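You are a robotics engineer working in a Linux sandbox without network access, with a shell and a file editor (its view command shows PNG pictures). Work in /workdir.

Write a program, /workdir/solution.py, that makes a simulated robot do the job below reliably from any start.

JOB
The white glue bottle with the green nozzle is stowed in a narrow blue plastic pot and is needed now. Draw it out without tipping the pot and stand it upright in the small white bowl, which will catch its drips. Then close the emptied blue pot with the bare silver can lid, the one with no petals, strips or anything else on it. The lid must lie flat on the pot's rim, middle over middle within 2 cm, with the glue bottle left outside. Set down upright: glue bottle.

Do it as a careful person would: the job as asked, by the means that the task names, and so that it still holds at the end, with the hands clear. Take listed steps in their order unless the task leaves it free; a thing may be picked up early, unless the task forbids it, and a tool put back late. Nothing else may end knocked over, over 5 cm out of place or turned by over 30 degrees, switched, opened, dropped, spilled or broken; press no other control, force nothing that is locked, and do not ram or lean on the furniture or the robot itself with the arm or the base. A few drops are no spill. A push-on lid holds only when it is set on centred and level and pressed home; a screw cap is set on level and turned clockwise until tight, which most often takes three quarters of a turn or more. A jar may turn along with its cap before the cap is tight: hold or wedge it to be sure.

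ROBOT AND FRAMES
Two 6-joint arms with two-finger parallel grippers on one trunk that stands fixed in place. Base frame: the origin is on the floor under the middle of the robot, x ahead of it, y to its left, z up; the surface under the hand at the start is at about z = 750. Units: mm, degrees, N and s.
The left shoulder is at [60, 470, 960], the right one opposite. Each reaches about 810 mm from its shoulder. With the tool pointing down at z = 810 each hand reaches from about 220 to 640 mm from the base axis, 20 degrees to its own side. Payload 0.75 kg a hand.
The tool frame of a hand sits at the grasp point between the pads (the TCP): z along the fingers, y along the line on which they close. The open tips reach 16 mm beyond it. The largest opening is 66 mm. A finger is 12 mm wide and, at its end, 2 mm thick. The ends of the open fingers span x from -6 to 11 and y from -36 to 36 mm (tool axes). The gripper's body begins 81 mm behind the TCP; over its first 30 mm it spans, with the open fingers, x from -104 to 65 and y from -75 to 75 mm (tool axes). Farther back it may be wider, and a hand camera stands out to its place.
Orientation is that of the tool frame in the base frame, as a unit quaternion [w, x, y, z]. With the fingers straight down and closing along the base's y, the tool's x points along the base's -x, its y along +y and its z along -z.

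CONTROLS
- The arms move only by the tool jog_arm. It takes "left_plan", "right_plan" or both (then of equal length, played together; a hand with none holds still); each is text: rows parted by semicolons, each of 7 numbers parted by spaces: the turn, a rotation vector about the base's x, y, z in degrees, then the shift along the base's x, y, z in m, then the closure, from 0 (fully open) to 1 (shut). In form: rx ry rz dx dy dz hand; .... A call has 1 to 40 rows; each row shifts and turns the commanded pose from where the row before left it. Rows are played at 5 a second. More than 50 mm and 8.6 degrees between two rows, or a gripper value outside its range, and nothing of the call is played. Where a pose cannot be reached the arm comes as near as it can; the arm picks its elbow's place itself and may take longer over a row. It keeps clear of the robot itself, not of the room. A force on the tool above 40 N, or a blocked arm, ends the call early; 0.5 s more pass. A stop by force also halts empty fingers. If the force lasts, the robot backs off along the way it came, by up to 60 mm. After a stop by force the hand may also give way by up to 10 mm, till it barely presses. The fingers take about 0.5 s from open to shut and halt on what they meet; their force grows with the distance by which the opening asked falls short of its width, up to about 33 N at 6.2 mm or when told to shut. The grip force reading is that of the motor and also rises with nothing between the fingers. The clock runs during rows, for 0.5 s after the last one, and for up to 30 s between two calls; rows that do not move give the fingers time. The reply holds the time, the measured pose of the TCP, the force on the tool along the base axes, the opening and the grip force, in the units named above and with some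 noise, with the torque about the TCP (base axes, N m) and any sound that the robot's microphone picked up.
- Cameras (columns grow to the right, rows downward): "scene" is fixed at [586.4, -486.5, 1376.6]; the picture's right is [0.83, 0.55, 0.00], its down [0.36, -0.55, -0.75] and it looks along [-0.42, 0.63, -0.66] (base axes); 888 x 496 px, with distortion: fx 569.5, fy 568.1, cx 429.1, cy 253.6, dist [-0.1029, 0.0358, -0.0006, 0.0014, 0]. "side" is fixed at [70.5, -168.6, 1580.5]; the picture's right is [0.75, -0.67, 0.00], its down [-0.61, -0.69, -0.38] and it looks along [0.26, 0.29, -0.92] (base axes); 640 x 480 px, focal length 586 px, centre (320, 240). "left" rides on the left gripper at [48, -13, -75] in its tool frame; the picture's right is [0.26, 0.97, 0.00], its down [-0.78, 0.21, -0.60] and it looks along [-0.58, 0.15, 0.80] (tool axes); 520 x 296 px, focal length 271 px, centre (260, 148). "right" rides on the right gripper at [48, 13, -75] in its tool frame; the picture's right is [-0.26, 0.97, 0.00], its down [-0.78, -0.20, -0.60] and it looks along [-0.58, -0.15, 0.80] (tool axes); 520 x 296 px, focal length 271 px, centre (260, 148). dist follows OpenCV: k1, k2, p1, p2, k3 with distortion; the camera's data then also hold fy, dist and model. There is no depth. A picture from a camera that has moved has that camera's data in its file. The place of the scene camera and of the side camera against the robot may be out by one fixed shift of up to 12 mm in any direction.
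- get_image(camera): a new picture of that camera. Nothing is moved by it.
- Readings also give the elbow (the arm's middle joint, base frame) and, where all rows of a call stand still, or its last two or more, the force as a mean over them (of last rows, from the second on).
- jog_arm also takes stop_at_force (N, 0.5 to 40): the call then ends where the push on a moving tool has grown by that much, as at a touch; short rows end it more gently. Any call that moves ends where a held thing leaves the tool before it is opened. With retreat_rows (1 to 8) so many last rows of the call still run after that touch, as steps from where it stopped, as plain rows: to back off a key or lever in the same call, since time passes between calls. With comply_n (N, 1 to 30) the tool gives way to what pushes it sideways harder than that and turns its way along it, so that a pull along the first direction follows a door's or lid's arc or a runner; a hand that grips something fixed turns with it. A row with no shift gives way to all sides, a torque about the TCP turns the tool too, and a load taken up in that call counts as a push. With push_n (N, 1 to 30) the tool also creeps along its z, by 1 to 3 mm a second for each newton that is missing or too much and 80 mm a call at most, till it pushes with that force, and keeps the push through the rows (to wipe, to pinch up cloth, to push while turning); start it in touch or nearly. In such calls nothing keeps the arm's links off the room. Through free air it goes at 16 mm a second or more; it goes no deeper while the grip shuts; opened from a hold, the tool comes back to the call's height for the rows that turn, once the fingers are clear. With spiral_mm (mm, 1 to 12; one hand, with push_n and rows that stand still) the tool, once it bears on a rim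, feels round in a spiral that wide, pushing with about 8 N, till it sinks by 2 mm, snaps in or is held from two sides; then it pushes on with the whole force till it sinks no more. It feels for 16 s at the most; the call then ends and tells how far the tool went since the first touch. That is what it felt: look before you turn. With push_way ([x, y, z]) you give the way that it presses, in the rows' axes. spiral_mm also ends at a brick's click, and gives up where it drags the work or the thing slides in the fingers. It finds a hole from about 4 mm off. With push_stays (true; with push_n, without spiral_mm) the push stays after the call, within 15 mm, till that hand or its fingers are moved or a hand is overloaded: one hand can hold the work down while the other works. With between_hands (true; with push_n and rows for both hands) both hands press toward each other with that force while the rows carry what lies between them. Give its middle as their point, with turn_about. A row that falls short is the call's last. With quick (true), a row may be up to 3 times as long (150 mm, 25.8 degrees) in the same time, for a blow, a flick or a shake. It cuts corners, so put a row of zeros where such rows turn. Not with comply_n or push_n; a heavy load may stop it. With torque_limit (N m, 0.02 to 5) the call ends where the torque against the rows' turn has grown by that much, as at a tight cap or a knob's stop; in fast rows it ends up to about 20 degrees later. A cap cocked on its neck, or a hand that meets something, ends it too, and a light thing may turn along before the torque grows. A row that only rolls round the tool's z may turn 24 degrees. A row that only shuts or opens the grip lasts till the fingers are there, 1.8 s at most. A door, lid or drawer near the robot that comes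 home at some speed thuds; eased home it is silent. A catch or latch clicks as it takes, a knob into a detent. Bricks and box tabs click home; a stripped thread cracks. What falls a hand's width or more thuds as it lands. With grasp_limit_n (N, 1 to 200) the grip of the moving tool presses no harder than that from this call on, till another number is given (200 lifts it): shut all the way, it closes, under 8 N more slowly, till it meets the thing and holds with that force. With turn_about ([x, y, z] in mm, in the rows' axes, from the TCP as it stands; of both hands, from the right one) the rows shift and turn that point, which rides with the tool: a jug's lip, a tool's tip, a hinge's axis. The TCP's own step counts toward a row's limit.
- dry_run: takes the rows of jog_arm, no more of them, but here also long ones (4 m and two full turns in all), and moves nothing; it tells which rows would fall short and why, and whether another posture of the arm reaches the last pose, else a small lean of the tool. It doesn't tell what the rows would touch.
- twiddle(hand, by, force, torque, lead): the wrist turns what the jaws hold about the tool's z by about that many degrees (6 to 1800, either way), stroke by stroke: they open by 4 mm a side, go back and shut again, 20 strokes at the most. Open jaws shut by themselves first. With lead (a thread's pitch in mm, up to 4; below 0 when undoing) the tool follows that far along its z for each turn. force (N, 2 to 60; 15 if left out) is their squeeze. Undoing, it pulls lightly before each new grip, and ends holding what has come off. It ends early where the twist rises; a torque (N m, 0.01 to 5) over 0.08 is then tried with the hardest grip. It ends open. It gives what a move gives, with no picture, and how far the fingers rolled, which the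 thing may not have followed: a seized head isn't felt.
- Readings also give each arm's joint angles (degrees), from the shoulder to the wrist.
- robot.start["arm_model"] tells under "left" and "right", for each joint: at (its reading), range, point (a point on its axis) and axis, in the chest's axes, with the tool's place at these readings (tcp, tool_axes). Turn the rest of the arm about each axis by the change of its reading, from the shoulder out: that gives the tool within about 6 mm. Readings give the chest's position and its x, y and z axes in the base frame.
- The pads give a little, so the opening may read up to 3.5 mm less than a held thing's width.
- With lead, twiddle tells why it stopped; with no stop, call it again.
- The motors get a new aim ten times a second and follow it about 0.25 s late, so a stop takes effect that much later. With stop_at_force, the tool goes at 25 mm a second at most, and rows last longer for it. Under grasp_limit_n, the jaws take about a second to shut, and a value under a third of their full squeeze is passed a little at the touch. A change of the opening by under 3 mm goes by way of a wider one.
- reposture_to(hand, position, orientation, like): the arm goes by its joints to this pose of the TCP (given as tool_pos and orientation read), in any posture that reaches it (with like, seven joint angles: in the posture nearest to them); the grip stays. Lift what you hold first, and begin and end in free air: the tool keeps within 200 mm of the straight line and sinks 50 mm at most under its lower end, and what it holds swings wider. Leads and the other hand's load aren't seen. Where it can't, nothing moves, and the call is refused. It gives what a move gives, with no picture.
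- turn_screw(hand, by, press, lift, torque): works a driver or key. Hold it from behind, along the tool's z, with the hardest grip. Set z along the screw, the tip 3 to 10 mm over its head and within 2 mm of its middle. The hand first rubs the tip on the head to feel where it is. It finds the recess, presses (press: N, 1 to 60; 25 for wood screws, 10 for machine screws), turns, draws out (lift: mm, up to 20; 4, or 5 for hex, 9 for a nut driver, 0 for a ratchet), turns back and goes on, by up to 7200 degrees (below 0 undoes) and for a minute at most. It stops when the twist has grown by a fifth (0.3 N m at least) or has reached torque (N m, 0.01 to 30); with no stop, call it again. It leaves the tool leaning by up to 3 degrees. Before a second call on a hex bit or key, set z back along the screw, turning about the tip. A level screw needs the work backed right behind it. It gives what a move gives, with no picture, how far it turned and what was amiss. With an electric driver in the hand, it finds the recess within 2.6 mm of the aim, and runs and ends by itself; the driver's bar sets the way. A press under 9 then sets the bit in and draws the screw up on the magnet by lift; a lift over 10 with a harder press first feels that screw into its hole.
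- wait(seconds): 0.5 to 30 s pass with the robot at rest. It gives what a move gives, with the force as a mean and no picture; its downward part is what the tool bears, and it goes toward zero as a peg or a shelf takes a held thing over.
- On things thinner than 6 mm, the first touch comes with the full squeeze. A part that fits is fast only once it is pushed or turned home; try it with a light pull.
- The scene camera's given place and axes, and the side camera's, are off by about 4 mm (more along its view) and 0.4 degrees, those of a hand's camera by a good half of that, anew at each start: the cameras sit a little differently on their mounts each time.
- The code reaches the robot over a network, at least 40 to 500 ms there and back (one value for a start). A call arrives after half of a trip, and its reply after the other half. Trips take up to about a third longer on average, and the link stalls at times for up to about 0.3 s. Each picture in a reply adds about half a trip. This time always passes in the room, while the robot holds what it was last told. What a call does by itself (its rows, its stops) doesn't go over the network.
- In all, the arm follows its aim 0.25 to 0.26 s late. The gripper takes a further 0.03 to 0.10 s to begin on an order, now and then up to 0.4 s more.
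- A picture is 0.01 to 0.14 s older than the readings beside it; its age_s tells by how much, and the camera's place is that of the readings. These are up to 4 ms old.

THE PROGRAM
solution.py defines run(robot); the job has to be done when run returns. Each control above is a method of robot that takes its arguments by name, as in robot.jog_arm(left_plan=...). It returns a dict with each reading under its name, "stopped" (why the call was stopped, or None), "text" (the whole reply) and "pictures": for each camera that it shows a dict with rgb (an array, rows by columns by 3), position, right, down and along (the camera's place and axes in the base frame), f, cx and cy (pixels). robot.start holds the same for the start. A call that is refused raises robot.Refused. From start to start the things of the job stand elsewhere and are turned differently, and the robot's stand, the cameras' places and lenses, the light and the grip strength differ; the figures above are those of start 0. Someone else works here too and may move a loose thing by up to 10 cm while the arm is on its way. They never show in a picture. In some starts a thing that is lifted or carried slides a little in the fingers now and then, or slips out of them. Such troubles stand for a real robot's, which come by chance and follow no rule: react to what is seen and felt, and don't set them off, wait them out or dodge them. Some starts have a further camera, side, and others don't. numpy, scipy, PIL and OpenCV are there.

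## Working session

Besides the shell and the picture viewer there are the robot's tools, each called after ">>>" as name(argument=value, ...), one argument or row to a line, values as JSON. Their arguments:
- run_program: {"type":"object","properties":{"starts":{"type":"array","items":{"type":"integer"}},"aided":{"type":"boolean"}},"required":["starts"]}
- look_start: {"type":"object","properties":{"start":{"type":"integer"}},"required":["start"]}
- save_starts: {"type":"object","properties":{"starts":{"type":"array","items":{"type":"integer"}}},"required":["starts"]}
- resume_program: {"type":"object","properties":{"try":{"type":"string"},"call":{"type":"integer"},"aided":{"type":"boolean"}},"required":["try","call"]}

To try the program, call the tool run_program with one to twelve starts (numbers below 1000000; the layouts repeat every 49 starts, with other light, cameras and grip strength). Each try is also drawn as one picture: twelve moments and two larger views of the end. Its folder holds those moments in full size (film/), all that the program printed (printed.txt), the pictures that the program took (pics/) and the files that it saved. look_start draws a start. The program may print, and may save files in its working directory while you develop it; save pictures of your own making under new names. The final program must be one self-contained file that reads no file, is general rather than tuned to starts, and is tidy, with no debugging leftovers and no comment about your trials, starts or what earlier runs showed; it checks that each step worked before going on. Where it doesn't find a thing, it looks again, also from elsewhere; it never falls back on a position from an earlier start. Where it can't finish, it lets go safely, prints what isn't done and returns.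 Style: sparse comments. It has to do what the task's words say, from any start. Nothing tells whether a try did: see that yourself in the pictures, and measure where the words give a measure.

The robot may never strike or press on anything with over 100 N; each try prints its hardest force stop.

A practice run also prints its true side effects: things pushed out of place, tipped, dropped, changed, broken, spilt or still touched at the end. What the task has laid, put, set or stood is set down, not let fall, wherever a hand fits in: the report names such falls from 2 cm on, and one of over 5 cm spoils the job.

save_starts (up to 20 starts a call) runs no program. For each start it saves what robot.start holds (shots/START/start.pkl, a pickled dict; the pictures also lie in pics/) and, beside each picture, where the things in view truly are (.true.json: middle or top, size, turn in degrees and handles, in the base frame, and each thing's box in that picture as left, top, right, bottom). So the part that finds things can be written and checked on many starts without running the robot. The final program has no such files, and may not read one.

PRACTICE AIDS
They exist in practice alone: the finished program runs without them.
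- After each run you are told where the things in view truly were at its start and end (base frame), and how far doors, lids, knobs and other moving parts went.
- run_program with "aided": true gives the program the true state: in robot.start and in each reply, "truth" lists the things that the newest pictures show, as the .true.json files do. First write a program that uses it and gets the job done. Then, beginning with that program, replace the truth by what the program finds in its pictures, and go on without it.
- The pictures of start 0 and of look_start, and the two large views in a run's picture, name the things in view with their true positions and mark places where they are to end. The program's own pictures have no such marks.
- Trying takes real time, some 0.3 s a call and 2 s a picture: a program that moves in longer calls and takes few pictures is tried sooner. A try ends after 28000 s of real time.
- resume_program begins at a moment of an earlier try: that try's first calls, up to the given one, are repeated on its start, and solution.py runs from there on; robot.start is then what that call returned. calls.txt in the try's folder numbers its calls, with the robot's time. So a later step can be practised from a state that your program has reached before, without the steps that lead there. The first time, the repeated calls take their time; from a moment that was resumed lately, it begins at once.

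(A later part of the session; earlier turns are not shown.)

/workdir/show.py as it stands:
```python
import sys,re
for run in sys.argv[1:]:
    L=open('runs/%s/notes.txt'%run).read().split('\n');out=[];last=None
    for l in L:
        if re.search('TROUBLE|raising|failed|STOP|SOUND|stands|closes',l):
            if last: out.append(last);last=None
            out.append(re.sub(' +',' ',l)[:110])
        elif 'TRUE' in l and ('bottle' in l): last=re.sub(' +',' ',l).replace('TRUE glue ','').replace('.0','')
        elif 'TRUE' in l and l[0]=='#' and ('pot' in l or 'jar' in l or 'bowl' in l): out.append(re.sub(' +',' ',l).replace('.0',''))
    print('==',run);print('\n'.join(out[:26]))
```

```bash
cd /workdir && cat src/job.py
```

```text
# Points in the tool frame: the left camera, what it looks at from afar, the pads' middle, the fingertips,
# their lower corner when the hand is pitched, and a held lid's middle.
EYE = np.array([48.0, -13.0, -75.0])
SIGHT = EYE + 330 * np.array([-0.57, 0.09, 0.82])
PAD = np.array([2.5, 0.0, 9.0])
TIPS = np.array([3.0, 0.0, 16.0])
CORNER = np.array([-2.0, 0.0, 16.0])
HELD_LID = TIPS + [0, 0, 34]

BOWL_DEPTH = 30.0
ROUND_COLLAR, COLLAR_GRIP = 1 - 43 / 66, 1 - 22.5 / 66
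SHOULDER = np.array([60.0, 470.0, 960.0])
STATIONS = [(400, 60, 1040), (310, 230, 1040), (340, -110, 1030), (480, 200, 1040)]
LOOKING_POSTURE = np.array([40, 35, 60, 25, 55, 130])
LEVEL_POSTURES = [(10, 33, 125, -80, -79, 100), (10, 33, 125, 100, 79, -80)]
# Pixels of the left camera that its two fingers cover when open and when shut; the right camera is its mirror image.
FINGERS = np.array([[[(-9, 76), (177, 61), (177, 93), (55, 305), (-9, 305)],
                     [(347, 106), (335, 128), (370, 305), (640, 305), (560, 215)]],
                    [[(-9, 118), (262, 84), (258, 112), (218, 305), (-9, 305)],
                     [(274, 82), (263, 110), (266, 305), (640, 305), (560, 215)]]])


def facing(place, pitch=55):
    """Axes for the left hand at a place: off its shoulder's bearing to spare the wrist's limit, flatter far out."""
    far = np.clip((apart(place, SHOULDER) - 630) / 100, 0, 1.25)
    return tool_axes(bearing(place - SHOULDER) - 31 + 17 * far, min(pitch, 55 - 22 * far), 180)


def apart(one, other):
    return np.linalg.norm(one[..., :2] - other[..., :2], axis=-1)


def hand_points(side):
    """Points on the outside of a gripper, its camera and its wrist, in the tool frame."""
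    body = [*product((-25, 0, 25), (-75, -35, 35, 75)), *product((-104, -65), (-25, 25))]
    return np.array([(x, y, z) for z in (-81, -111) for x, y in body]
                    + [(x, y - 13 * side, z) for x, y, z in product((35, 65), (-21, 21), (-55, -111))]
                    + [(*35 * ray, z) for z in (-150, -200) for ray in RAYS[::10]]
                    + [(0, -30, 0), (0, 30, 0), (0, -50, -40), (0, 50, -40)])


def fingers(arm):
    outlines = FINGERS[1] + (FINGERS[0] - FINGERS[1]) * arm.width / 66
    return [260, 0] + (outlines - [260, 0]) * [arm.side, 1]


def clearance(points, obstacles):
    """The least gap between each set of points and upright cylinders, which are given as place, radius and top."""
    gaps = [np.maximum(apart(points, place) - radius, points[..., 2] - top) for place, radius, top in obstacles]
    return np.min(gaps, axis=(0, -1))


def persist(step, tries):
    """Repeat a step, which starts from whatever it finds, till it reports its work done."""
    failure = Trouble("its result didn't hold")
    for _ in range(tries):
        try:
            if step():
                return
        except Lost:
            raise
        except Trouble as trouble:
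            note("TROUBLE", trouble)  #D
            failure = trouble
    raise failure


class Job:
    def __init__(self, robot):
        self.robot = robot
        self.left, self.right = Arm(robot, "left"), Arm(robot, "right")
        self.fixed = [camera for camera in ("scene", "side") if camera in robot.start["pictures"]]
        self.places = {}
        self.foot, self.spine = np.zeros(3), UP
        self.jar = self.right_shift = self.pinch_pose = None
        self.lid_azimuth = 75
        self.bottle_set = False

    @property
    def has_bottle(self):
        return self.left.closure >= COLLAR_GRIP and self.left.width > 23.5

    @property
    def has_lid(self):
        return self.right.closure == 1 and self.right.width > 0.15

    def obstacles(self):
        sizes = {POT.name: (32, POT.height), LID.name: (48, LID.height), BOWL.name: (50, BOWL.height)}
        return [(self.places[name], *size) for name, size in sizes.items() if name in self.places]

    # Looking

    def look(self, camera):
        view = View(self.robot.get_image(camera=camera)["pictures"][camera])
        if camera == "left" and self.has_bottle:
            self.check_hold(view)
        elif camera not in self.fixed:
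            view.hide(fingers(getattr(self, camera)), 0.6)
        return view

    def note_hold(self, bottle):
        undo = self.left.true_axes.T
        self.foot[:], self.spine = undo @ (bottle.place - FOOT * bottle.axis - self.left.pos), undo @ bottle.axis

    def check_hold(self, view):
        """See how the bottle now hangs in the fingers, then leave it and them out of the picture."""
        arm = self.left
        bottle = Track(arm, HELD, arm.point(self.foot + FOOT * self.spine), [2, 2, 12], 3, arm.true_axes @ self.spine, learns=False)
        if bottle.update(view):
            self.note_hold(bottle)
        note("  hold", self.foot)  #D
        centres, axes = bottle.beside(view, np.outer([0, -13, 13], heading(bearing(arm.rot[:, 2]))))
        view.hide([*fingers(arm), view.hull(centres[0], axes[0], [(4, 37), (14.5, 9), (14.5, -9)])[0],
                   *view.hull(centres, axes, [(11, -26), (11, -FOOT)])[0]], 0.2)

    def approach(self, track, offset, axes, tip, within):
        """Line a point of the tool up with a tracked thing, looking anew after each move."""
        arm = track.arm
        for _ in range(6):
            aimed_at = track.place
            arm.go(aimed_at + offset, axes, 12, within / 2 + 0.5, tip)
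            if not track.update(self.look(arm.hand)):
                raise Trouble("the %s was lost from sight" % track.thing.name)
            note("  miss", arm.point(tip) - track.place - offset)  #D
            if np.linalg.norm(arm.point(tip) - track.place - offset) < within:
                return
            if within < 5 and apart(aimed_at, track.place) > 12:
                raise Trouble("the %s has moved" % track.thing.name)
        raise Trouble("the hand won't line up with the %s" % track.thing.name)

    def glide(self, spot, axes):
        """Take the empty left hand up, then over the table to a pose for looking."""
        arm = self.left
        arm.rise(min(spot[2], 990))
        if arm.closure:
            arm.grip(0)
        if arm.aim_known and arm.angles[4:].min() > 0 and arm.follows(arm.line(spot, axes, 50), arm.angles):
            arm.go(spot, axes, 30, 10)
        elif not arm.swing_to(spot, axes, [LOOKING_POSTURE]):
            raise Trouble("the left arm can't turn its camera to the table")

    def views(self):
        return [self.look(camera) for camera in [*self.fixed, "left"]]

    def survey(self, station):
        spot = np.array(station, float)
        self.glide(spot, facing(spot))
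        return self.views()

    def hover(self, place):
        spot = np.r_[place[:2], 985] - max(apart(place, SHOULDER) - 720, 0) * heading(bearing(place - SHOULDER))
        self.glide(spot, facing(spot))
        return self.look("left")

    def guesses(self, thing, views):
        """The likeliest places of a thing in views of the whole table, best first."""
        evidence = pooled(thing, views)
        if thing.name in self.places:
            evidence *= np.where(apart(AREA, self.places[thing.name]) < 140, 1, 0.6)
        if thing is LID and BOWL.name in self.places:
            evidence[apart(AREA, self.places[BOWL.name]) < 75] = 0
        found = []
        while len(found) < 2 and evidence.max() > thing.hint:
            found.append(np.r_[AREA[np.unravel_index(evidence.argmax(), evidence.shape)], thing.height])
            note("survey", thing.name, found[-1], "%.2f" % evidence.max())  #D
            evidence[apart(AREA, found[-1]) < 60] = 0
        if thing is BOTTLE and not found:
            return [collar for collar, _ in bottle_poses(views)[:3]]
        return found

    def take_stock(self, *things):
        views = self.survey(STATIONS[0])
        for thing in things:
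            for guess in self.guesses(thing, views)[:1]:
                self.places[thing.name] = guess

    def locate(self, thing, inspect):
        """Look closely where the thing is thought to be, then wherever fresh views from other sides suggest it."""
        fresh = (guess for station in STATIONS for guess in self.guesses(thing, self.survey(station)))
        for guess in chain([self.places[thing.name]] if thing.name in self.places else [], fresh):
            track = inspect(thing, guess)
            if track:
                self.places[thing.name] = guess if apart(guess, track.place) < 50 else np.r_[track.place[:2], guess[2]]
                return track
            note("guess", thing.name, guess, "failed")  #D
        raise Lost("the %s can't be found" % thing.name)

    def upright_in(self, view, thing, guess):
        track = Track(self.left, thing, np.r_[guess[:2], thing.height], [20, 20, 15])
        return track if track.update(view, known=False) and abs(track.place[2] - thing.height) < 25 else None

    def inspect_bowl(self, thing, guess):
        return self.upright_in(self.hover(guess), thing, guess)

    def inspect_bottle(self, thing, guess):
        """The bottle standing at a place, confirmed from close above its nozzle; or else lying nearby."""
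        view = self.hover(guess)
        standing = self.upright_in(view, thing, guess)
        if standing:
            self.left.go(np.r_[standing.place[:2], thing.height + 52], facing(standing.place), 15, 5, CORNER)
            if standing.update(self.look("left"), known=False) and abs(standing.place[2] - thing.height) < 22:
                return standing
            view = self.hover(guess)
        for collar, axis in bottle_poses([view])[:2]:
            flat = abs(axis[2]) < 0.1 and collar[2] < TABLE + 20
            fallen = Track(self.left, FALLEN, collar, [6, 6, 4 if flat else 12], [8, 1 if flat else 8], axis)
            if fallen.update(view) and fallen.update(self.hover(collar + 45 * unit(collar - self.left.pos)), known=False):
                return fallen
        return None

    # The bottle

    def stands_in_bowl(self, bottle):
        bowl = Track(self.left, BOWL, bottle.place - (FOOT - BOWL_DEPTH) * UP, [8, 8, 5])
        found = bowl.update(bottle.view)
        note("stands", found, bottle.place - bowl.place)  #D
        return found and apart(bottle.place, bowl.place) < 18 and lean_of(bottle.axis) < 8

    def flat_faces_on(self, bottle):
        """Whether the bottle's broad shoulders run along the fingers, so that these can reach down past the collar."""
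        across = self.left.true_axes[:, 1]
        spots, _ = bottle.beside(bottle.view, 21 * np.array([across, -across, np.cross(across, UP), np.cross(UP, across)]) - 22 * UP)
        pale = bottle.view.sample("pale", bottle.view.pixels(spots[:, :2] / spots[:, 2:]))
        note("flat", np.round(pale * 100))  #D
        return pale[2:].min() > pale[:2].min() + 0.05

    def grip_collar(self, bottle):
        self.note_hold(bottle)
        note("grip", self.foot)  #D
        self.left.grip(0.45, COLLAR_GRIP)
        if not self.has_bottle or self.left.width > 32:
            self.left.grip(ROUND_COLLAR)
            raise Trouble("the fingers missed the bottle's collar")

    def take_bottle(self, bottle):
        arm, axes = self.left, facing(bottle.place)
        beside_pot = 25 < apart(bottle.place, self.places[POT.name]) < 110
        depth = 22 if self.flat_faces_on(bottle) and not beside_pot else 9
        arm.grip(ROUND_COLLAR)
        for height, within in ((12, 3), (-depth, 2.5)):
            self.approach(bottle, height * UP, axes, CORNER, within)
        self.grip_collar(bottle)
        arm.go(arm.pos + 130 * UP, arm.true_axes, 6, 10)
        note("lifted", arm.width)  #D

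    def holding_upright(self):
        """The hand's nearest axes in which the held bottle is upright."""
        return turn(np.degrees(np.cross(self.left.true_axes @ self.spine, UP))) @ self.left.true_axes

    def carry_bottle(self, place):
        """Take the bottle over a place, once its foot is seen to hang well above the pot's rim."""
        arm = self.left
        self.look("left")
        arm.rise(arm.pos[2] + POT.height + 42 - arm.point(self.foot)[2])
        axes = self.holding_upright()
        axes = turn((bearing(facing(place)[:, 2]) - bearing(axes[:, 2])) * UP) @ axes
        arm.go(np.r_[place[:2], arm.point(self.foot)[2]], axes, 20, 15, self.foot)
        self.look("left")

    def stand_on_table(self, spot):
        arm = self.left
        for height in (40, 18):
            self.look("left")
            arm.go(np.r_[spot[:2], TABLE + height], self.holding_upright(), 12, 8, self.foot)
        if not arm.lower(60):
            raise Trouble("the bottle didn't come to rest on the table")
        self.places[BOTTLE.name] = np.r_[spot[:2], TABLE + FOOT]
        arm.grip(0.5, ROUND_COLLAR)

    def park_bottle(self):
        """Stand the held bottle on a free part of the table."""
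        self.left.rise(985)
        self.places[BOWL.name] = (self.guesses(BOWL, self.views()) or [self.places[BOWL.name]])[0]
        spots = np.array([(x, y, 0) for x in range(260, 421, 40) for y in range(-60, 221, 40)])
        spot = spots[clearance(spots[:, None], self.obstacles()).argmax()]
        self.carry_bottle(spot)
        self.stand_on_table(spot)

    def set_bottle(self, place):
        arm = self.left
        self.carry_bottle(place)
        bowl = Track(arm, BOWL, place, [6, 6, 4])
        for back, height, within in ((25, 33, 7), (0, -10, 3)):
            self.approach(bowl, height * UP - back * heading(bearing(arm.rot[:, 2])), self.holding_upright(), self.foot, within)
        touched = arm.lower(arm.point(self.foot)[2] - bowl.place[2] + BOWL_DEPTH + 20)
        self.look("left")
        note("down", arm.point(self.foot) - bowl.place)  #D
        if not (touched and self.has_bottle and arm.point(self.foot)[2] < bowl.place[2] - BOWL_DEPTH / 2):
            raise Trouble("the bottle didn't come to rest in the bowl")
        self.places[BOTTLE.name], self.bottle_set = self.places[BOWL.name], True
        arm.grip(0.5, ROUND_COLLAR)

    def plan_raising(self, bottle):
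        """A posture, and poses of collar and hand, that turn a fallen bottle up about its foot, clear of everything."""
        arm, hand, near = self.left, hand_points(1) - PAD, self.obstacles()
        foot, azimuth, lean = bottle.place - FOOT * bottle.axis, bearing(bottle.axis), lean_of(bottle.axis)
        # Nothing is known of what stands beyond the pot, so that is kept clear of, like the robot's own base.
        bounds = [(self.places[POT.name] + [1070, 0, 0], 1000, 810), (np.array([-825, 0, 0]), 1000, 790)]
        parts = np.linspace(0, 1, 7)[:, None]
        spots = [np.r_[foot[:2] + shift, TABLE + 12] for shift in [(0, 0), *45 * RAYS[::5], *90 * RAYS[::5]]]
        options = []
        for swing in range(-160, 161, 32):
            frames = np.array([leaning(azimuth + part * swing, (1 - part) * lean) for part in parts[:, 0]])
            for pitch, roll, hop, spot in product((-10, 5, 20, 35), (0, 180), (10, 45), spots):
                collars = foot + parts * (spot - foot) + hop * np.sin(np.pi * parts) ** 0.5 * UP + FOOT * frames[:, :, 2]
                axes = frames @ tool_axes(0, pitch, roll)
                gaps = clearance(collars[:, None] + hand @ axes.transpose(0, 2, 1), [*near, *bounds, (foot, 2000, TABLE)])
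                room = clearance(collars[:, None] - np.array([[40], [75], [FOOT]]) * frames[:, None, :, 2], near + bounds) - 27
                crowding = (np.maximum(22 - gaps, 0) ** 2).sum() + (parts[:, 0] * np.maximum(15 - room, 0) ** 2).sum()
                if gaps.min() > 5:
                    options.append((crowding + 0.3 * abs(swing) + abs(pitch - 20) + hop + apart(spot, foot) / 2, collars, axes))
        for cost, collars, axes in sorted(options, key=lambda option: option[0])[:400]:
            poses = list(zip(collars - axes @ PAD, axes))
            poses = [(poses[0][0] + up * UP, axes[0]) for up in (200, 100)] + poses + [(poses[-1][0] + 90 * UP, axes[-1])]
            for roll in (-120, 0, 120):
                posture, reached = arm.solve(*poses[0], np.r_[LOOKING_POSTURE[:5], roll])
                if reached and arm.follows(poses, posture):
                    note("raising", "%.0f" % cost, posture, collars[-1], axes[-1][:, 2] * 100, axes[-1][2, 0])  #D
                    return posture, collars, axes
        raise Lost("the fallen bottle lies where the hand can't get at it")

    def raise_bottle(self, bottle):
        """Stand a fallen bottle on the table, from where it can be taken as from the pot."""
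        arm = self.left
        self.take_stock(POT, LID)
        posture, collars, axes = self.plan_raising(bottle)
        if not arm.swing_to(collars[0] - axes[0] @ PAD + 200 * UP, axes[0], [posture]):
            raise Trouble("the left arm can't turn to the fallen bottle")
        arm.grip(0.2)
        for height, within in ((90, 15), (45, 6), (20, 4), (6, 4)):
            self.approach(bottle, height * UP, axes[0], PAD, within)
        arm.lower(12)
        self.grip_collar(bottle)
        try:
            for collar, rot in zip(collars[1:] + bottle.place - collars[0], axes[1:]):
                arm.go(collar, rot, 10, 12, PAD)
            self.stand_on_table(arm.point(self.foot))
        finally:
            if self.has_bottle:
                arm.lower(60)
                arm.grip(0.5, ROUND_COLLAR)

    def stand_bottle(self):
        """One step on toward the bottle standing in the bowl; True once it is seen to stand there."""
        if self.has_bottle:
            self.park_bottle()
        if self.bottle_set:
            self.bottle_set = self.stands_in_bowl(self.locate(BOTTLE, self.inspect_bottle))
            return self.bottle_set
        bowl = self.locate(BOWL, self.inspect_bowl)
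        self.approach(bowl, 165 * UP, facing(bowl.place), PAD, 15)
        bottle = self.locate(BOTTLE, self.inspect_bottle)
        self.places.setdefault(POT.name, np.r_[self.places[BOTTLE.name][:2], POT.height])
        if lean_of(bottle.axis) > 25:
            self.raise_bottle(bottle)
        else:
            self.take_bottle(bottle)
            self.set_bottle(bowl.place)
        return False

    # The lid

    def watch_pot(self, thing, guess):
        """Settle the left hand's camera where it sees the pot and the room above it."""
        arm, axes = self.left, facing(guess, 25)
        if not arm.reaches(guess - axes @ SIGHT, axes):
            return None
        self.glide(guess - axes @ (SIGHT + [0, 50, 50]), axes)
        pot = Track(arm, thing, guess, [20, 20, 8])
        if not pot.update(self.look("left"), known=False):
            return None
        for beyond in (-50, 0):
            arm.go(pot.place, axes, 25, 8, SIGHT + [0, beyond, beyond])
            if not pot.update(self.look("left")):
                return None
        return pot

    def lid_over(self, pot, view, offset, spread):
        """The lid as the watching camera sees it near this offset from the pot's rim."""
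        lid = Track(self.left, LID, pot.place + offset, spread, 5, learns=False)
        if not lid.update(view):
            raise Trouble("the lid doesn't show at the pot")
        return lid

    def check_pot(self, pot, lid, view):
        view.hide([view.hull(*lid.local(view, lid.state), [(52, 0)])[0]], 0.35)
        if not pot.update(view):
            raise Trouble("the pot is no longer where it was")

    def resting_offset(self, pot, lid, height):
        """Where the lid is against the pot if it lies so far above the rim; that spares judging its distance."""
        eye = self.left.point(EYE)
        return eye + (lid.place - eye) * (pot.place[2] + height - eye[2]) / (lid.place[2] - eye[2]) - pot.place

    def inspect_lid(self, thing, guess):
        arm, axes = self.right, tool_axes(self.lid_azimuth, 15, 90)
        spot = guess + turn(self.lid_azimuth * UP) @ [-140, 70, 130]
        arm.rise(spot[2])
        if arm.aim_known and arm.true_axes[2, 1] > 0.8 and arm.reaches(spot, axes):
            arm.go(spot, axes, 25, 10)
        elif not arm.swing_to(spot, axes, LEVEL_POSTURES):
            return None
        lid = Track(arm, thing, guess, [20, 20, 15])
        return lid if lid.update(self.look("right"), known=False) and abs(lid.place[2] - thing.height) < 28 else None

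    def take_lid(self, lid):
        """Pinch the lid's overhanging edge, a little high, so that it is lifted rather than pressed down."""
        arm, axes, way = self.right, tool_axes(self.lid_azimuth, 5, 90), turn(self.lid_azimuth * UP)
        grasp = way @ [-(HELD_LID - TIPS)[2], 0, 7]
        arm.grip(0.5)
        for back, aside, up, within in ((65, 60, 42, 12), (35, 30, 18, 5), (26, 0, 0, 3)):
            self.approach(lid, grasp + way @ [-back, aside, up], axes, TIPS, within)
        self.right_shift = lid.place - self.places[LID.name]
        arm.go(lid.place + grasp, axes, 6, 2, TIPS)
        note("pinch", arm.point(TIPS) - lid.place - grasp)  #D
        arm.grip(0.8, 1, 1)
        if not self.has_lid:
            self.release_lid()
            raise Trouble("the fingers missed the lid")
        self.pinch_pose = arm.pos, arm.true_axes
        note("pinched", arm.width)  #D

    def release_lid(self):
        arm = self.right
        arm.grip(0.8, 0.5)
        arm.go(arm.pos - 32 * heading(bearing(arm.rot[:, 2])), arm.true_axes, 8, 5)
        arm.rise(arm.pos[2] + 130)

    def plan_carry(self, start, goal):
        """An azimuth, pitch and carrying height that keep lid and hand clear of the jar, the bowl and the bottle."""
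        bowl = self.places[BOWL.name]
        obstacles = [(self.jar, 28, LID.height), (bowl, 50, BOWL.height), (bowl, 28, BOTTLE.height), (bowl, 12, BOTTLE.height + 40)]
        load = np.r_[hand_points(-1) - HELD_LID, 47.5 * np.insert(RAYS[::3], 1, 0, 1)]
        options = []
        for azimuth, pitch, height in product(range(20, 135, 10), (4, 10), (100, 160)):
            axes = tool_axes(azimuth, pitch, 90)
            if all(self.right.reaches(goal + up * UP - tool_axes(azimuth + 5, pitch, 90) @ HELD_LID, tool_axes(azimuth + 5, pitch, 90))
                   for up in (0, height)):
                poses = [(goal, axes), (goal - 30 * heading(azimuth), axes)]
                poses += [(start + part * (goal - start) + height * UP, tool_axes(azimuth + (1 - part) * (self.lid_azimuth - azimuth), pitch, 90))
                          for part in np.linspace(0, 1, 10)]
                gap = clearance(np.vstack([middle + load @ rot.T for middle, rot in poses]), obstacles)
                options.append((min(gap, 35) - 0.2 * abs(azimuth - 85) - 0.8 * pitch - 0.1 * height, gap, azimuth, pitch, height))
        if not options:
            raise Trouble("the pot is out of the right hand's reach")
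        note("plan", np.array(max(options)))  #D
        return max(options)[2:]

    def set_lid(self, pot):
        arm = self.right
        start, goal = np.r_[self.places[LID.name][:2], POT.height], self.places[POT.name]
        azimuth, pitch, height = self.plan_carry(start, goal)
        axes, wanted = tool_axes(azimuth, pitch, 90), -7 * heading(azimuth)
        arm.go(start + self.right_shift + height * UP, arm.true_axes, 8, 10, HELD_LID)
        for up in sorted({height, 100}, reverse=True):
            arm.go(goal + self.right_shift + wanted + up * UP, axes, 15, 10, HELD_LID)
        view = self.look("left")
        lid = self.lid_over(pot, view, wanted + 100 * UP, [15, 15, 10])
        self.check_pot(pot, lid, view)
        offset = lid.place - pot.place
        note("  offset", offset)  #D
        for up, within in ((100, 15), (45, 8), (22, 4)):
            for _ in range(5):
                if apart(offset, wanted) < within and offset[2] < up + 20 - (up < 100) * 12:
                    break
                before = arm.pos
                arm.go(arm.pos + wanted + up * UP - offset, axes, 10, 2)
                offset = self.lid_over(pot, self.look("left"), offset + arm.pos - before, [4, 4, 4]).place - pot.place
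                note("  offset", offset)  #D
        for _ in range(4):
            before = arm.pos
            if not arm.lower(50) or not self.has_lid:
                raise Trouble("the lid didn't come to rest on the pot")
            lid = self.lid_over(pot, self.look("left"), offset + arm.pos - before, [4, 4, 4])
            offset = lid.place - pot.place
            miss = (wanted - self.resting_offset(pot, lid, 1 + 0.4 * pitch)) * [1, 1, 0]
            note("liddown", offset, miss)  #D
            if np.linalg.norm(miss) < 6.5 and miss @ heading(azimuth) > -4.5:
                break
            before = arm.pos
            arm.go(arm.pos + 12 * UP, axes, 10, 4)
            arm.go(before + miss + 12 * UP, axes, 10, 1.5)
            offset = offset + arm.pos - before
        self.release_lid()
        self.places[LID.name], self.lid_azimuth = goal, azimuth

    def check_lid(self, pot):
        view = self.look("left")
        lid = self.lid_over(pot, view, np.zeros(3), [8, 8, 6])
        self.check_pot(pot, lid, view)
        offset = self.resting_offset(pot, lid, 1)
        note("closes", offset, lid.place - pot.place, lid.axis * 57)  #D
        if np.linalg.norm(offset) > 16 or abs(lid.place[2] - pot.place[2]) > 22 or lid.axis[2] < np.cos(np.radians(9)):
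            raise Trouble("the lid doesn't lie flat on the middle of the pot")

    def close_pot(self):
        if self.has_lid:
            self.right.rise(LID.height + 120)
            self.right.go(self.pinch_pose[0] + 120 * UP, self.pinch_pose[1], 15, 15)
            pot = self.locate(POT, self.watch_pot)
        else:
            lid = self.locate(LID, self.inspect_lid)
            pot = self.locate(POT, self.watch_pot)
            if self.jar is None or apart(self.places[LID.name], self.places[POT.name]) > 60:
                self.jar = self.places[LID.name]
            self.take_lid(lid)
        self.set_lid(pot)
        self.check_lid(pot)
        return True

    # The whole job

    def begin(self):
        self.right.go(np.array([330.0, -380, 1050]), tool_axes(20, 90, 0), 40, 20)
        self.take_stock(BOTTLE, BOWL, LID)

    def let_go(self):
        """Put down whatever is still held, and lift the hands clear."""
        left, right = self.left, self.right
        if self.has_lid:
            right.rise(LID.height + 120)
            for up in (120, 15):
                right.go(self.pinch_pose[0] + up * UP, self.pinch_pose[1], 12, 5)
            right.lower(40)
            self.release_lid()
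        if self.has_bottle:
            self.park_bottle()
        for arm in (left, right):
            arm.rise(1000)


def run(robot):
    job = Job(robot)
    undone = ["standing the glue bottle in the bowl", "closing the pot with the lid"]
    try:
        job.begin()
        persist(job.stand_bottle, 12)
        first = undone.pop(0)
        job.take_stock(POT, LID)
        persist(job.close_pot, 4)
        undone = [first]
        persist(job.stand_bottle, 6)
    except (Trouble, robot.Refused) as trouble:
        print("Not done: %s (%s)." % (" and ".join(undone), trouble))
    try:
        job.let_go()
    except (Trouble, robot.Refused) as trouble:
        print("The hands aren't clear: %s." % trouble)
```

```bash
cd /workdir && cat src/see.py && cat src/rec.py && cat build.sh && cat rep.py
```

```text
TABLE, FOOT = 750.0, 111.0
RAYS = np.array([heading(angle)[:2] for angle in np.arange(0, 360, 9)])

# An outline is the hull of circles (radius, height above the thing's place), seen as a step in one colour layer.
# A thing is looked at closely where the pooled evidence reaches its hint, and believed where it scores its proof.
# A tint is what a layer should read on circles of the thing's surface; without it the score falls to its floor.
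Outline = namedtuple("Outline", "circles layer step margin")
Tint = namedtuple("Tint", "circles layer none full floor")
Thing = namedtuple("Thing", "name height hint proof outlines tints")
BOTTLE = Thing("glue bottle", 865.0, 0.12, 0.32,
               [Outline([(8.6, 9), (2.5, 34)], "green", 0.25, 2.2), Outline([(14, 8), (14, -8)], "cream", 0.15, 2.0)],
               [Tint([(3, 15)], "green", 0.1, 0.3, 0)])
BOWL = Thing("white bowl", 787.0, 0.25, 0.6, [Outline([(49.5, 0), (36, -28)], "pale", 0.3, 4.0)],
             [Tint([(45, 0)], "pale", 0.25, 0.45, 0), Tint([(39, -5)], "groove", 0.12, 0.05, 0.5)])
LID = Thing("bare can lid", 836.0, 0.3, 0.55, [Outline([(47.5, 0)], "pale", 0.12, 3.5)],
            [Tint([(12, 0), (27, 0), (40, 0)], "plain", 0.6, 0.8, 0), Tint([(38.5, 0)], "groove", 0.03, 0.1, 0.55)])
POT = Thing("blue pot", 842.0, 0.08, 0.35, [Outline([(31.5, 0), (30, -91)], "glassy", 0.25, 3.0)],
            [Tint([(30, -7), (28, -84)], "blue", 0.03, 0.13, 0)])
HELD = BOTTLE._replace(outlines=[Outline([(8.3, 9), (7.6, 15), (2.3, 37)], "green", 0.25, 2.2), BOTTLE.outlines[1],
                                 Outline([(2, 37)], "light green", 0.12, 1.0)])
FALLEN = BOTTLE._replace(hint=0.15, proof=0.4, tints=[*BOTTLE.tints, Tint([(4, -20), (4, -30), (4, -104)], "pale", 0.2, 0.4, 0.3)])


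class View:
    """One picture, split into colour layers, with its camera."""

    def __init__(self, picture):
        self.origin = np.array(picture["position"], float)
        self.axes = turn(turn_of(np.array([picture[axis] for axis in ("right", "down", "along")])))
        self.focal = np.array([picture["f"], picture.get("fy") or picture["f"]])
        self.middle = np.array([picture["cx"], picture["cy"]]) - 0.5
        self.dist = list(picture.get("dist", [0.0] * 5))
        rgb = cv2.GaussianBlur(picture["rgb"].astype(np.float32), (0, 0), 0.7) / 255
        lit = rgb[(rgb.min(2) > 0.12) & (rgb.max(2) < 0.9)]
        cast = np.median(lit / lit[:, 1:2], axis=0) if len(lit) else np.ones(3, np.float32)
        rgb = np.minimum(rgb / cast, 1 / cast.max())
        low, high = rgb.min(2), rgb.max(2)
        red, green, blue = np.log(rgb + 0.03).transpose(2, 0, 1)
        self.layers = {
            "green": green - np.maximum(red, blue),
            "light green": np.log(rgb.mean(2) + 0.03) - np.clip(8 * (rgb[..., 0] - 0.9 * rgb[..., 1]), 0, 1),
            "cream": (red + green) / 2 - 0.7 * blue - 0.8 * np.maximum(green - red - 0.1, 0),
            "blue": np.clip(blue - red, 0, 0.9) * (blue - green > 0.2 * (blue - red)),
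            "plain": (low + 0.05) / (high + 0.05),
            "pale": cv2.morphologyEx(np.maximum(low - 0.7 * (high - low), 0.1), cv2.MORPH_CLOSE, np.ones((5, 5))),
            "groove": cv2.dilate(cv2.morphologyEx(low, cv2.MORPH_BLACKHAT, np.ones((7, 7))) / (low + 0.05), np.ones((3, 3))),
        }
        self.layers["glassy"] = self.layers["blue"] + np.clip(self.layers["pale"] - 0.3, 0, 0.3)
        self.share = 1.0

    def hide(self, polygons, share):
        """Leave out parts of the picture; things are then scored by the share of them that can show."""
        hidden = np.zeros(self.layers["pale"].shape, np.uint8)
        for polygon in polygons:
            cv2.fillPoly(hidden, [np.round(polygon).astype(np.int32)], 1)
        self.layers = {name: np.where(hidden, np.nan, layer) for name, layer in self.layers.items()}
        self.share = share

    def local(self, places, axes):
        return (places - self.origin) @ self.axes.T, axes @ self.axes.T

    def pixels(self, flat):
        k1, k2, p1, p2, k3 = self.dist
        x, y = flat[..., :1], flat[..., 1:]
        square = np.minimum(x * x + y * y, 1.5)
        bent = flat * (1 + square * (k1 + square * (k2 + square * k3)) + 2 * (p1 * y + p2 * x)) + square * [p2, p1]
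        return bent * self.focal + self.middle

    def green_spots(self):
        """Rays to the middles of the picture's green patches."""
        _, _, sizes, middles = cv2.connectedComponentsWithStats((self.layers["green"] > 0.2).astype(np.uint8))
        for pixel in middles[1:][sizes[1:, cv2.CC_STAT_AREA] >= 15]:
            flat = (pixel - self.middle) / self.focal
            for _ in range(4):
                flat = flat + (pixel - self.pixels(flat)) / self.focal
            yield np.r_[flat, 1] @ self.axes

    def sample(self, layer, pixels):
        """A layer's values at these pixels; nan outside the picture."""
        return ndimage.map_coordinates(self.layers[layer], np.nan_to_num(pixels.T[::-1], nan=-9), order=1, cval=np.nan).T

    def hull(self, centres, axes, circles, normals=None):
        """Pixels and outward normals round the hull of some circles, for poses in the camera's frame."""
        square = lambda vector: vector[..., :, None] * vector[..., None, :]
        best = None
        for radius, height in circles:
            dual = radius ** 2 * (np.eye(3) - square(axes)) - square(centres + height * axes)
            dual = dual / dual[..., 2:, 2:]
            shape = square(dual[..., :2, 2]) - dual[..., :2, :2]
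            if normals is None:
                size = np.trace(shape, axis1=-2, axis2=-1) + np.sqrt(np.abs(np.linalg.det(shape)))
                normals = unit(size[..., None, None] * RAYS - RAYS @ shape)
            reach = normals @ shape
            points = dual[..., None, :2, 2] + reach / np.sqrt(np.abs((reach * normals).sum(-1, keepdims=True)) + 1e-12)
            best = points if best is None else np.where(((points - best) * normals).sum(-1, keepdims=True) > 0, points, best)
        return self.pixels(best), normals

    def score(self, thing, centres, axes):
        """How well the picture shows the thing at each of these poses, from 0 to 1."""
        mean = lambda values: np.nansum(values, 1) / np.maximum(np.isfinite(values).sum(1), self.share * values.shape[1])
        axes = np.broadcast_to(axes, centres.shape)
        across = unit(np.cross(axes, [0.6, 0.8, 0.05]))
        ring = RAYS[::4] @ np.stack([across, np.cross(axes, across)], 1)
        scores = (centres[:, 2] > 60).astype(float)
        for tint in thing.tints:
            spots = np.hstack([(centres + height * axes)[:, None] + radius * ring for radius, height in tint.circles])
            values = self.sample(tint.layer, self.pixels(spots[..., :2] / np.maximum(spots[..., 2:], 1)))
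            shown = np.clip((values - tint.none) / (tint.full - tint.none), 0, 1)
            scores *= tint.floor + (1 - tint.floor) * np.nansum(shown, 1) / np.maximum(np.isfinite(shown).sum(1), 2)
        keep = scores > 0.25
        edges = 0.0
        for outline in thing.outlines:
            points, normals = self.hull(centres[keep], axes[keep], outline.circles)
            margin = normals * np.maximum(outline.margin * self.focal[0] / centres[keep, 2], 1.5)[:, None, None]
            step = self.sample(outline.layer, points - margin) - self.sample(outline.layer, points + margin)
            edges = edges + mean(np.tanh(step / outline.step)) / len(thing.outlines)
        scores[keep] *= np.maximum(edges, 0)
        return np.where(keep, scores, 0)

    def edges(self, outline, centre, axis, reach):
        """The strongest step near each point of an outline: pixels, normals and weights."""
        points, normals = self.hull(centre, axis, outline.circles)
        reach = max(reach * outline.margin * self.focal[0] / centre[2], 2.5)
        offsets = np.arange(-reach - 2, reach + 2.1, 0.25)
        profile = self.sample(outline.layer, points[:, None] + offsets[:, None] * normals[:, None])
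        steps = np.nan_to_num(profile[:, :-16] - profile[:, 16:]).clip(0) / outline.step
        offsets = offsets[8:-8]
        peak = (steps * np.exp(-0.5 * (offsets / reach) ** 2)).argmax(1)
        strength = steps[np.arange(len(steps)), peak]
        crest = (steps - 0.7 * strength[:, None]).clip(0) * (np.abs(offsets - offsets[peak, None]) < 2.5) + 1e-9
        return points + normals * (crest @ offsets / crest.sum(1))[:, None], normals, np.tanh(strength) ** 2


STEP = 4.0
AREA = np.stack(np.meshgrid(np.arange(150, 660, STEP), np.arange(-380, 420, STEP), indexing="ij"), -1)


def pooled(thing, views):
    """Evidence for the thing over the table. The last view is a hand's, whose aim is the most in doubt."""
    places = np.dstack([AREA, np.full(AREA.shape[:2], thing.height)]).reshape(-1, 3)
    total = np.zeros(AREA.shape[:2])
    for view, doubt in zip(views, [10] * (len(views) - 1) + [25]):
        scores = view.score(thing, *view.local(places, UP)).reshape(total.shape) ** 2
        fall = -0.1 * (np.arange(-3 * doubt, 3 * doubt + 1, STEP) / doubt) ** 2
        for axis in (fall[:, None], fall[None]):
            scores = ndimage.grey_dilation(scores, structure=axis, mode="constant")
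        total += scores
    return total


def bottle_poses(views):
    """Collar and axis of a bottle resting anyhow, for each green patch that may be its nozzle; best first."""
    ways = product(range(0, 360, 12), range(0, 110, 15), (0, 15, 35))
    axes, raised = map(np.array, zip(*[(leaning(azimuth, lean)[:, 2], raised) for azimuth, lean, raised in ways]))
    propped = (raised > 0) | (np.abs(axes[:, 2]) > 0.1) & (axes[:, 2] < 0.99)
    nozzle = TABLE + raised + np.maximum(FOOT * axes[:, 2], 0) + 14 * np.hypot(*axes.T[:2]) + 19 * axes[:, 2]
    found = []
    for view in views:
        for ray in view.green_spots():
            collars = view.origin + np.outer((nozzle - view.origin[2]) / ray[2], ray) - 19 * axes
            scores = view.score(FALLEN, *view.local(collars, axes)) - 0.12 * propped
            best = scores.argmax()
            if scores[best] > FALLEN.hint and (AREA[0, 0] < collars[best, :2]).all() and (collars[best, :2] < AREA[-1, -1]).all():
                found.append((scores[best], collars[best], axes[best]))
                note("pose", "%.2f" % scores[best], collars[best], axes[best] * 100)  #D
    return [pose[1:] for pose in sorted(found, key=lambda pose: -pose[0])]


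class Track:
    """A thing's place and lean as one hand sees it, together with that hand's true turn against its readings."""

    def __init__(self, arm, thing, place, spread, lean=0.3, axis=UP, learns=True):
        self.arm, self.thing, self.learns = arm, thing, learns
        self.frame = leaning(bearing(axis), lean_of(axis))
        self.state = np.r_[place, 0.0, 0.0, arm.skew]
        self.doubt = min(np.hypot(arm.skew_doubt, arm.skew_drift(arm.skew_posture)), 3.0) if learns else 0.05
        self.cover = np.diag(np.r_[np.broadcast_to(spread, 3), np.broadcast_to(lean, 2), np.full(3, self.doubt)] ** 2)
        self.seen_from, self.posture = arm.pos, arm.angles
        self.view = None

    @property
    def place(self):
        return self.state[:3]

    @property
    def axis(self):
        return self.frame @ turn([*self.state[3:5], 0])[:, 2]

    def local(self, view, states):
        undo = turn(-states[..., 5:] @ self.arm.rot.T)
        axes = turn(states[..., 3:6] * [1, 1, 0])[..., 2] @ self.frame.T
        carry = lambda vectors: np.einsum("...ij,...j->...i", undo, vectors)
        return view.local(self.arm.pos + carry(states[..., :3] - self.arm.pos), carry(axes))

    def beside(self, view, offsets):
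        """Points at these offsets from the thing, each with the thing's axis, in a camera's frame."""
        return self.local(view, self.state + np.pad(offsets, [(0, 0), (0, 5)]))

    def refine(self, view, state, cover):
        """Fit the outlines to the edges near them. Blur and shading may widen or shift each by part of a pixel."""
        outlines = self.thing.outlines
        prior = block_diag(np.linalg.inv(cover), np.eye(3 * len(outlines)) / 0.7 ** 2)
        mean = np.r_[self.state, np.zeros(3 * len(outlines))]
        guess = np.r_[state, mean[8:]]
        for reach in (2.0, 1.5, 1.0, 0.7):
            found = [view.edges(outline, *self.local(view, guess[:8]), reach) for outline in outlines]
            bias = block_diag(*[np.c_[np.ones(len(normals)), normals] for _, normals, _ in found])
            for _ in range(3):
                poses = self.local(view, guess[:8] + 0.05 * np.eye(9, 8, -1))
                miss = np.hstack([((view.hull(*poses, outline.circles, normals)[0] - points) * normals).sum(-1)
                                  for outline, (points, normals, _) in zip(outlines, found)])
                slope = np.c_[(miss[1:] - miss[0]).T / 0.05, bias]
                miss = miss[0] + bias @ guess[8:]
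                weighed = slope.T * np.hstack([edge[2] for edge in found]) / (1 + (miss / reach / 1.5) ** 2) ** 2
                sure = weighed @ slope + prior
                guess = guess - np.linalg.solve(sure, weighed @ miss + prior @ (guess - mean))
        return guess[:8], np.linalg.inv(sure)[:8, :8]

    def search(self, view, cover):
        """The best fit among poses drawn round the present estimate: score, state and covariance."""
        root = np.linalg.cholesky(cover)
        draws = np.random.default_rng(0).normal(size=(8000, 8)) * np.linspace(0.3, 1.8, 8000)[:, None]
        states = self.state + draws @ root.T
        rate = lambda states: view.score(self.thing, *self.local(view, states))
        odd = lambda states: 0.004 * (np.linalg.solve(root, (states - self.state).T) ** 2).sum(0)
        fits = [self.refine(view, states[best], cover) for best in np.argsort(odd(states) - rate(states))[:6]]
        states = np.array([fit[0] for fit in fits])
        scores = rate(states)
        best = np.argmax(scores - odd(states))
        return scores[best], *fits[best]

    def update(self, view, known=True):
        """Take in a picture; False if the thing doesn't show about where it should be. A known one needs less proof."""
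        way = np.linalg.norm(self.arm.pos - self.seen_from)
        drift = lambda shift, skew: self.cover + np.diag(np.r_[np.full(3, shift), 0, 0, np.full(3, skew)] ** 2)
        score, state, cover = self.search(view, drift(0.6 + 0.015 * way, self.arm.skew_drift(self.posture)))
        if score < 0.85:
            wider = self.search(view, drift(10.0, min(self.doubt, 2.0)))
            if wider[0] > score + 0.1:
                score, state, cover = wider
        self.score = score  #D
        note("  see", self.arm.hand, self.thing.name, "%.2f" % score, state, "way %.0f" % way)  #D
        self.arm.robot.log[-1][2].setdefault("fits", []).append((self.thing.name, state, score))  #D
        if score < self.thing.proof * (0.7 if known else 1):
            return False
        self.state, self.cover, self.view = state, cover, view
        self.seen_from, self.posture = self.arm.pos, self.arm.angles
        if self.learns:
            self.arm.skew, self.arm.skew_posture = state[5:], self.posture
            self.arm.skew_doubt = 0.5 + np.sqrt(np.diag(cover)[5:].mean())
        return True


import pickle as _pickle
_run = run
_notes = open('notes.txt', 'w')
def note(*a):
    print('#%d' % (len(_REC[0].log) - 1) if _REC else '', *a, file=_notes, flush=True)
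_REC = []
class _Rec:
    def __init__(s, robot):
        s._r = robot; s.start = robot.start; s.Refused = robot.Refused; s.log = [('start', {}, robot.start)]; s.last = {}; s.truth = {}; s.notes = {}
        s._note(robot.start)
    def _note(s, r):
        for t in r.get('truth') or []:
            if t['name'] in ('glue bottle', 'plastic pot', 'bowl', 'bare can lid', 'bead jar', 'glue bottle collar'):
                s.truth[t['name']] = t
                key = (tuple(t['centre']), t['tilt'])
                old = s.last.get(t['name'])
                if t['name'] != 'glue bottle collar' and (old is None or np.abs(np.array(old[0]) - key[0]).max() > 1 or abs(old[1] - key[1]) > 1):
                    note('      TRUE', t['name'], t['centre'], 'tilt', t['tilt'], 'yaw', t['yaw']); s.last[t['name']] = key
    def __getattr__(s, name):
        f = getattr(s._r, name)
        def call(**k):
            r = f(**k); s.log.append((name, k, r)); s._note(r)
            if 'sound' in r['text'] or 'heard' in r['text']: note('      SOUND', len(s.log) - 1, [l for l in r['text'].split('\n') if 'sound' in l or 'heard' in l])
            if r.get('stopped'): note('      STOP', len(s.log) - 1, r['stopped'])
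            return r
        return call
def run(robot):
    np.set_printoptions(precision=1, suppress=True, linewidth=200)
    rec = _Rec(robot); _REC.append(rec)
    try: _run(rec)
    finally:
        for _, _, r in rec.log:
            for p in (r.get('pictures') or {}).values():
                if 'rgb' in p and not isinstance(p['rgb'], bytes): p['rgb'] = cv2.imencode('.png', p['rgb'])[1].tobytes()
        _pickle.dump(rec.log, open('log.pkl', 'wb'))

DROPS = [None]
_set = Job.set_bottle
def _dropping(self, place):
    if DROPS:
        part = DROPS.pop(0); arm = self.left
        if part is None: part = np.random.default_rng(int(abs(self.robot.start['left_tool_pos'][0]) * 10)).uniform(0.25, 0.8)
        here = arm.point(self.foot); goal = here + part * (place - here) * [1, 1, 0]
        arm.aim = (arm.aim[0], arm.aim[1])
        arm.go(goal, self.holding_upright(), 20, 15, self.foot)
        arm.closure = 0.4; arm.play([(arm.aim[0] + (place - here) * [0.08, 0.08, 0], arm.aim[1])] * 2); arm.grip(0.4, 0.4)
        raise Trouble('forced drop %.2f' % part)
    _set(self, place)
Job.set_bottle = _dropping
cd /workdir; cat src/arm.py src/see.py src/job.py src/rec.py > solution.py; python -m py_compile solution.py
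"""compact report of runs: python rep.py 012 [more]"""
import sys,re,glob,pickle,numpy as np
np.set_printoptions(precision=0,suppress=True,linewidth=200)
def truths(log):
    T={};out=[]
    for n,k,r in log:
        for t in r.get('truth') or []: T[t['name']]=t
        out.append(dict(T))
    return out
I=lambda v:'('+','.join('%d'%round(x) for x in v)+')'
def rep(run):
    log=pickle.load(open(run+'/log.pkl','rb'));TT=truths(log);notes=open(run+'/notes.txt').read().split('\n')
    c=lambda i,n:np.array(TT[i][n]['centre'],float)
    out=run.split('start')[-1].rjust(3);mins={};seen=set()
    aided='glue bottle' in TT[-1]
    for l in notes:
        m=re.match(r'#(\d+) +(\S+)(.*)',l)
        if not m: continue
        i,w,rest=int(m[1]),m[2],m[3]
        if w=='see':
            q=re.match(r' (\w+) (.*?) (\d\.\d\d)',rest);mins.setdefault(q[1][0]+q[2].split()[-1],[]).append(float(q[3]))
        if w in('TROUBLE','STOP','guess') and out.count('[')<7:
            rest=rest.replace('stopped in ','').replace('the ','').replace(' hand','');out+=f' [{i}{rest[:40]}]'
        if not aided: continue
        if w=='lifted': out+=f" t{TT[i]['glue bottle']['tilt']}"
        if w=='liddown': out+=f" ld{I((c(i,'bare can lid')-c(i,'plastic pot'))[:2])}"
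        if w=='plan': out+=' plan'+I([float(x) for x in rest.strip(' []').split()][1:])
        if w=='down':
            col,b=c(i,'glue bottle collar'),c(i,'glue bottle');out+=f" foot{I((col+(b-col)*111/53-c(i,'bowl'))[:2])}"
    if aided:
        e=len(log)-1;T=TT[e]
        out+=f" END bot{I(c(e,'glue bottle')-c(e,'bowl'))}t{T['glue bottle']['tilt']} lid{I(c(e,'bare can lid')-c(e,'plastic pot'))}t{T['bare can lid']['tilt']}"
        for n in('plastic pot','bowl','bead jar'):
            first=next(t[n] for t in TT if n in t);d=np.linalg.norm(c(e,n)-first['centre']);y=(T[n]['yaw']-first['yaw']+180)%360-180
            if d>5 or abs(y)>8 or T[n]['tilt']>2: out+=f" {n.split()[-1]}:{d:.0f}mm,{y:.0f}deg,t{T[n]['tilt']}"
    out+=' | '+' '.join(f'{k}{sorted(v)[1 if k=="lbowl" and len(v)>1 else 0]:.2f}'.replace('0.','.') for k,v in mins.items())
    print(out)
if __name__=='__main__':
  for p in sys.argv[1:]:
    for run in sorted(glob.glob(f'runs/{p}*'),key=lambda r:int(r.split('start')[-1])): rep(run)
```

```bash
cd /workdir && sed -i 's/^DROPS = \[None\]/DROPS = []/' src/rec.py && grep -n '^DROPS' src/rec.py && cat > final.sh <<'E'
cd /workdir; cat src/arm.py src/see.py src/job.py | grep -v '#D' > solution.py; python -m py_compile solution.py
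E
sh final.sh; grep -n 'note(' solution.py; wc solution.py; python -m pyflakes solution.py 2>&1 | head; python show.py 025_start47 | head -120
```

```text
39:DROPS = []
  997  5956 50420 solution.py
python3.13: No module named pyflakes
== 025_start47
#27 TRUE bowl [367, 319, 772] tilt 5 yaw -76
#27 bottle [330, 103, 777] tilt 94 yaw -38
#27 SOUND 27 ['heard: thud']
#28 TRUE bowl [366, 318, 769] tilt 0 yaw -77
#28 bottle [310, 123, 764] tilt 90 yaw -36
#29 TROUBLE forced drop 0.80
#32 guess white bowl [318. 184. 787.] failed
#43 guess glue bottle [466. 40. 865.] failed
#55 raising 10 [ 68.7 29.5 65.8 -17. 96. -56.8] [348.2 157.5 873. ] [-54.4 -76.6 -34.2] -0.9396926207859085
#138 TRUE bowl [368, 318, 769] tilt 1 yaw -77
#141 bottle [371, 316, 815] tilt 0 yaw -21
#147 stands True [ 1.6 -0.7 73.1]
#196 TRUE plastic pot [472, 41, 796] tilt 0 yaw -90
#200 closes [ 4.9 -4.5 1. ] [ 5. -4.7 0.6] [ 0.8 0.6 57. ]
#204 stands True [ 1.3 -1.6 73.9]
```

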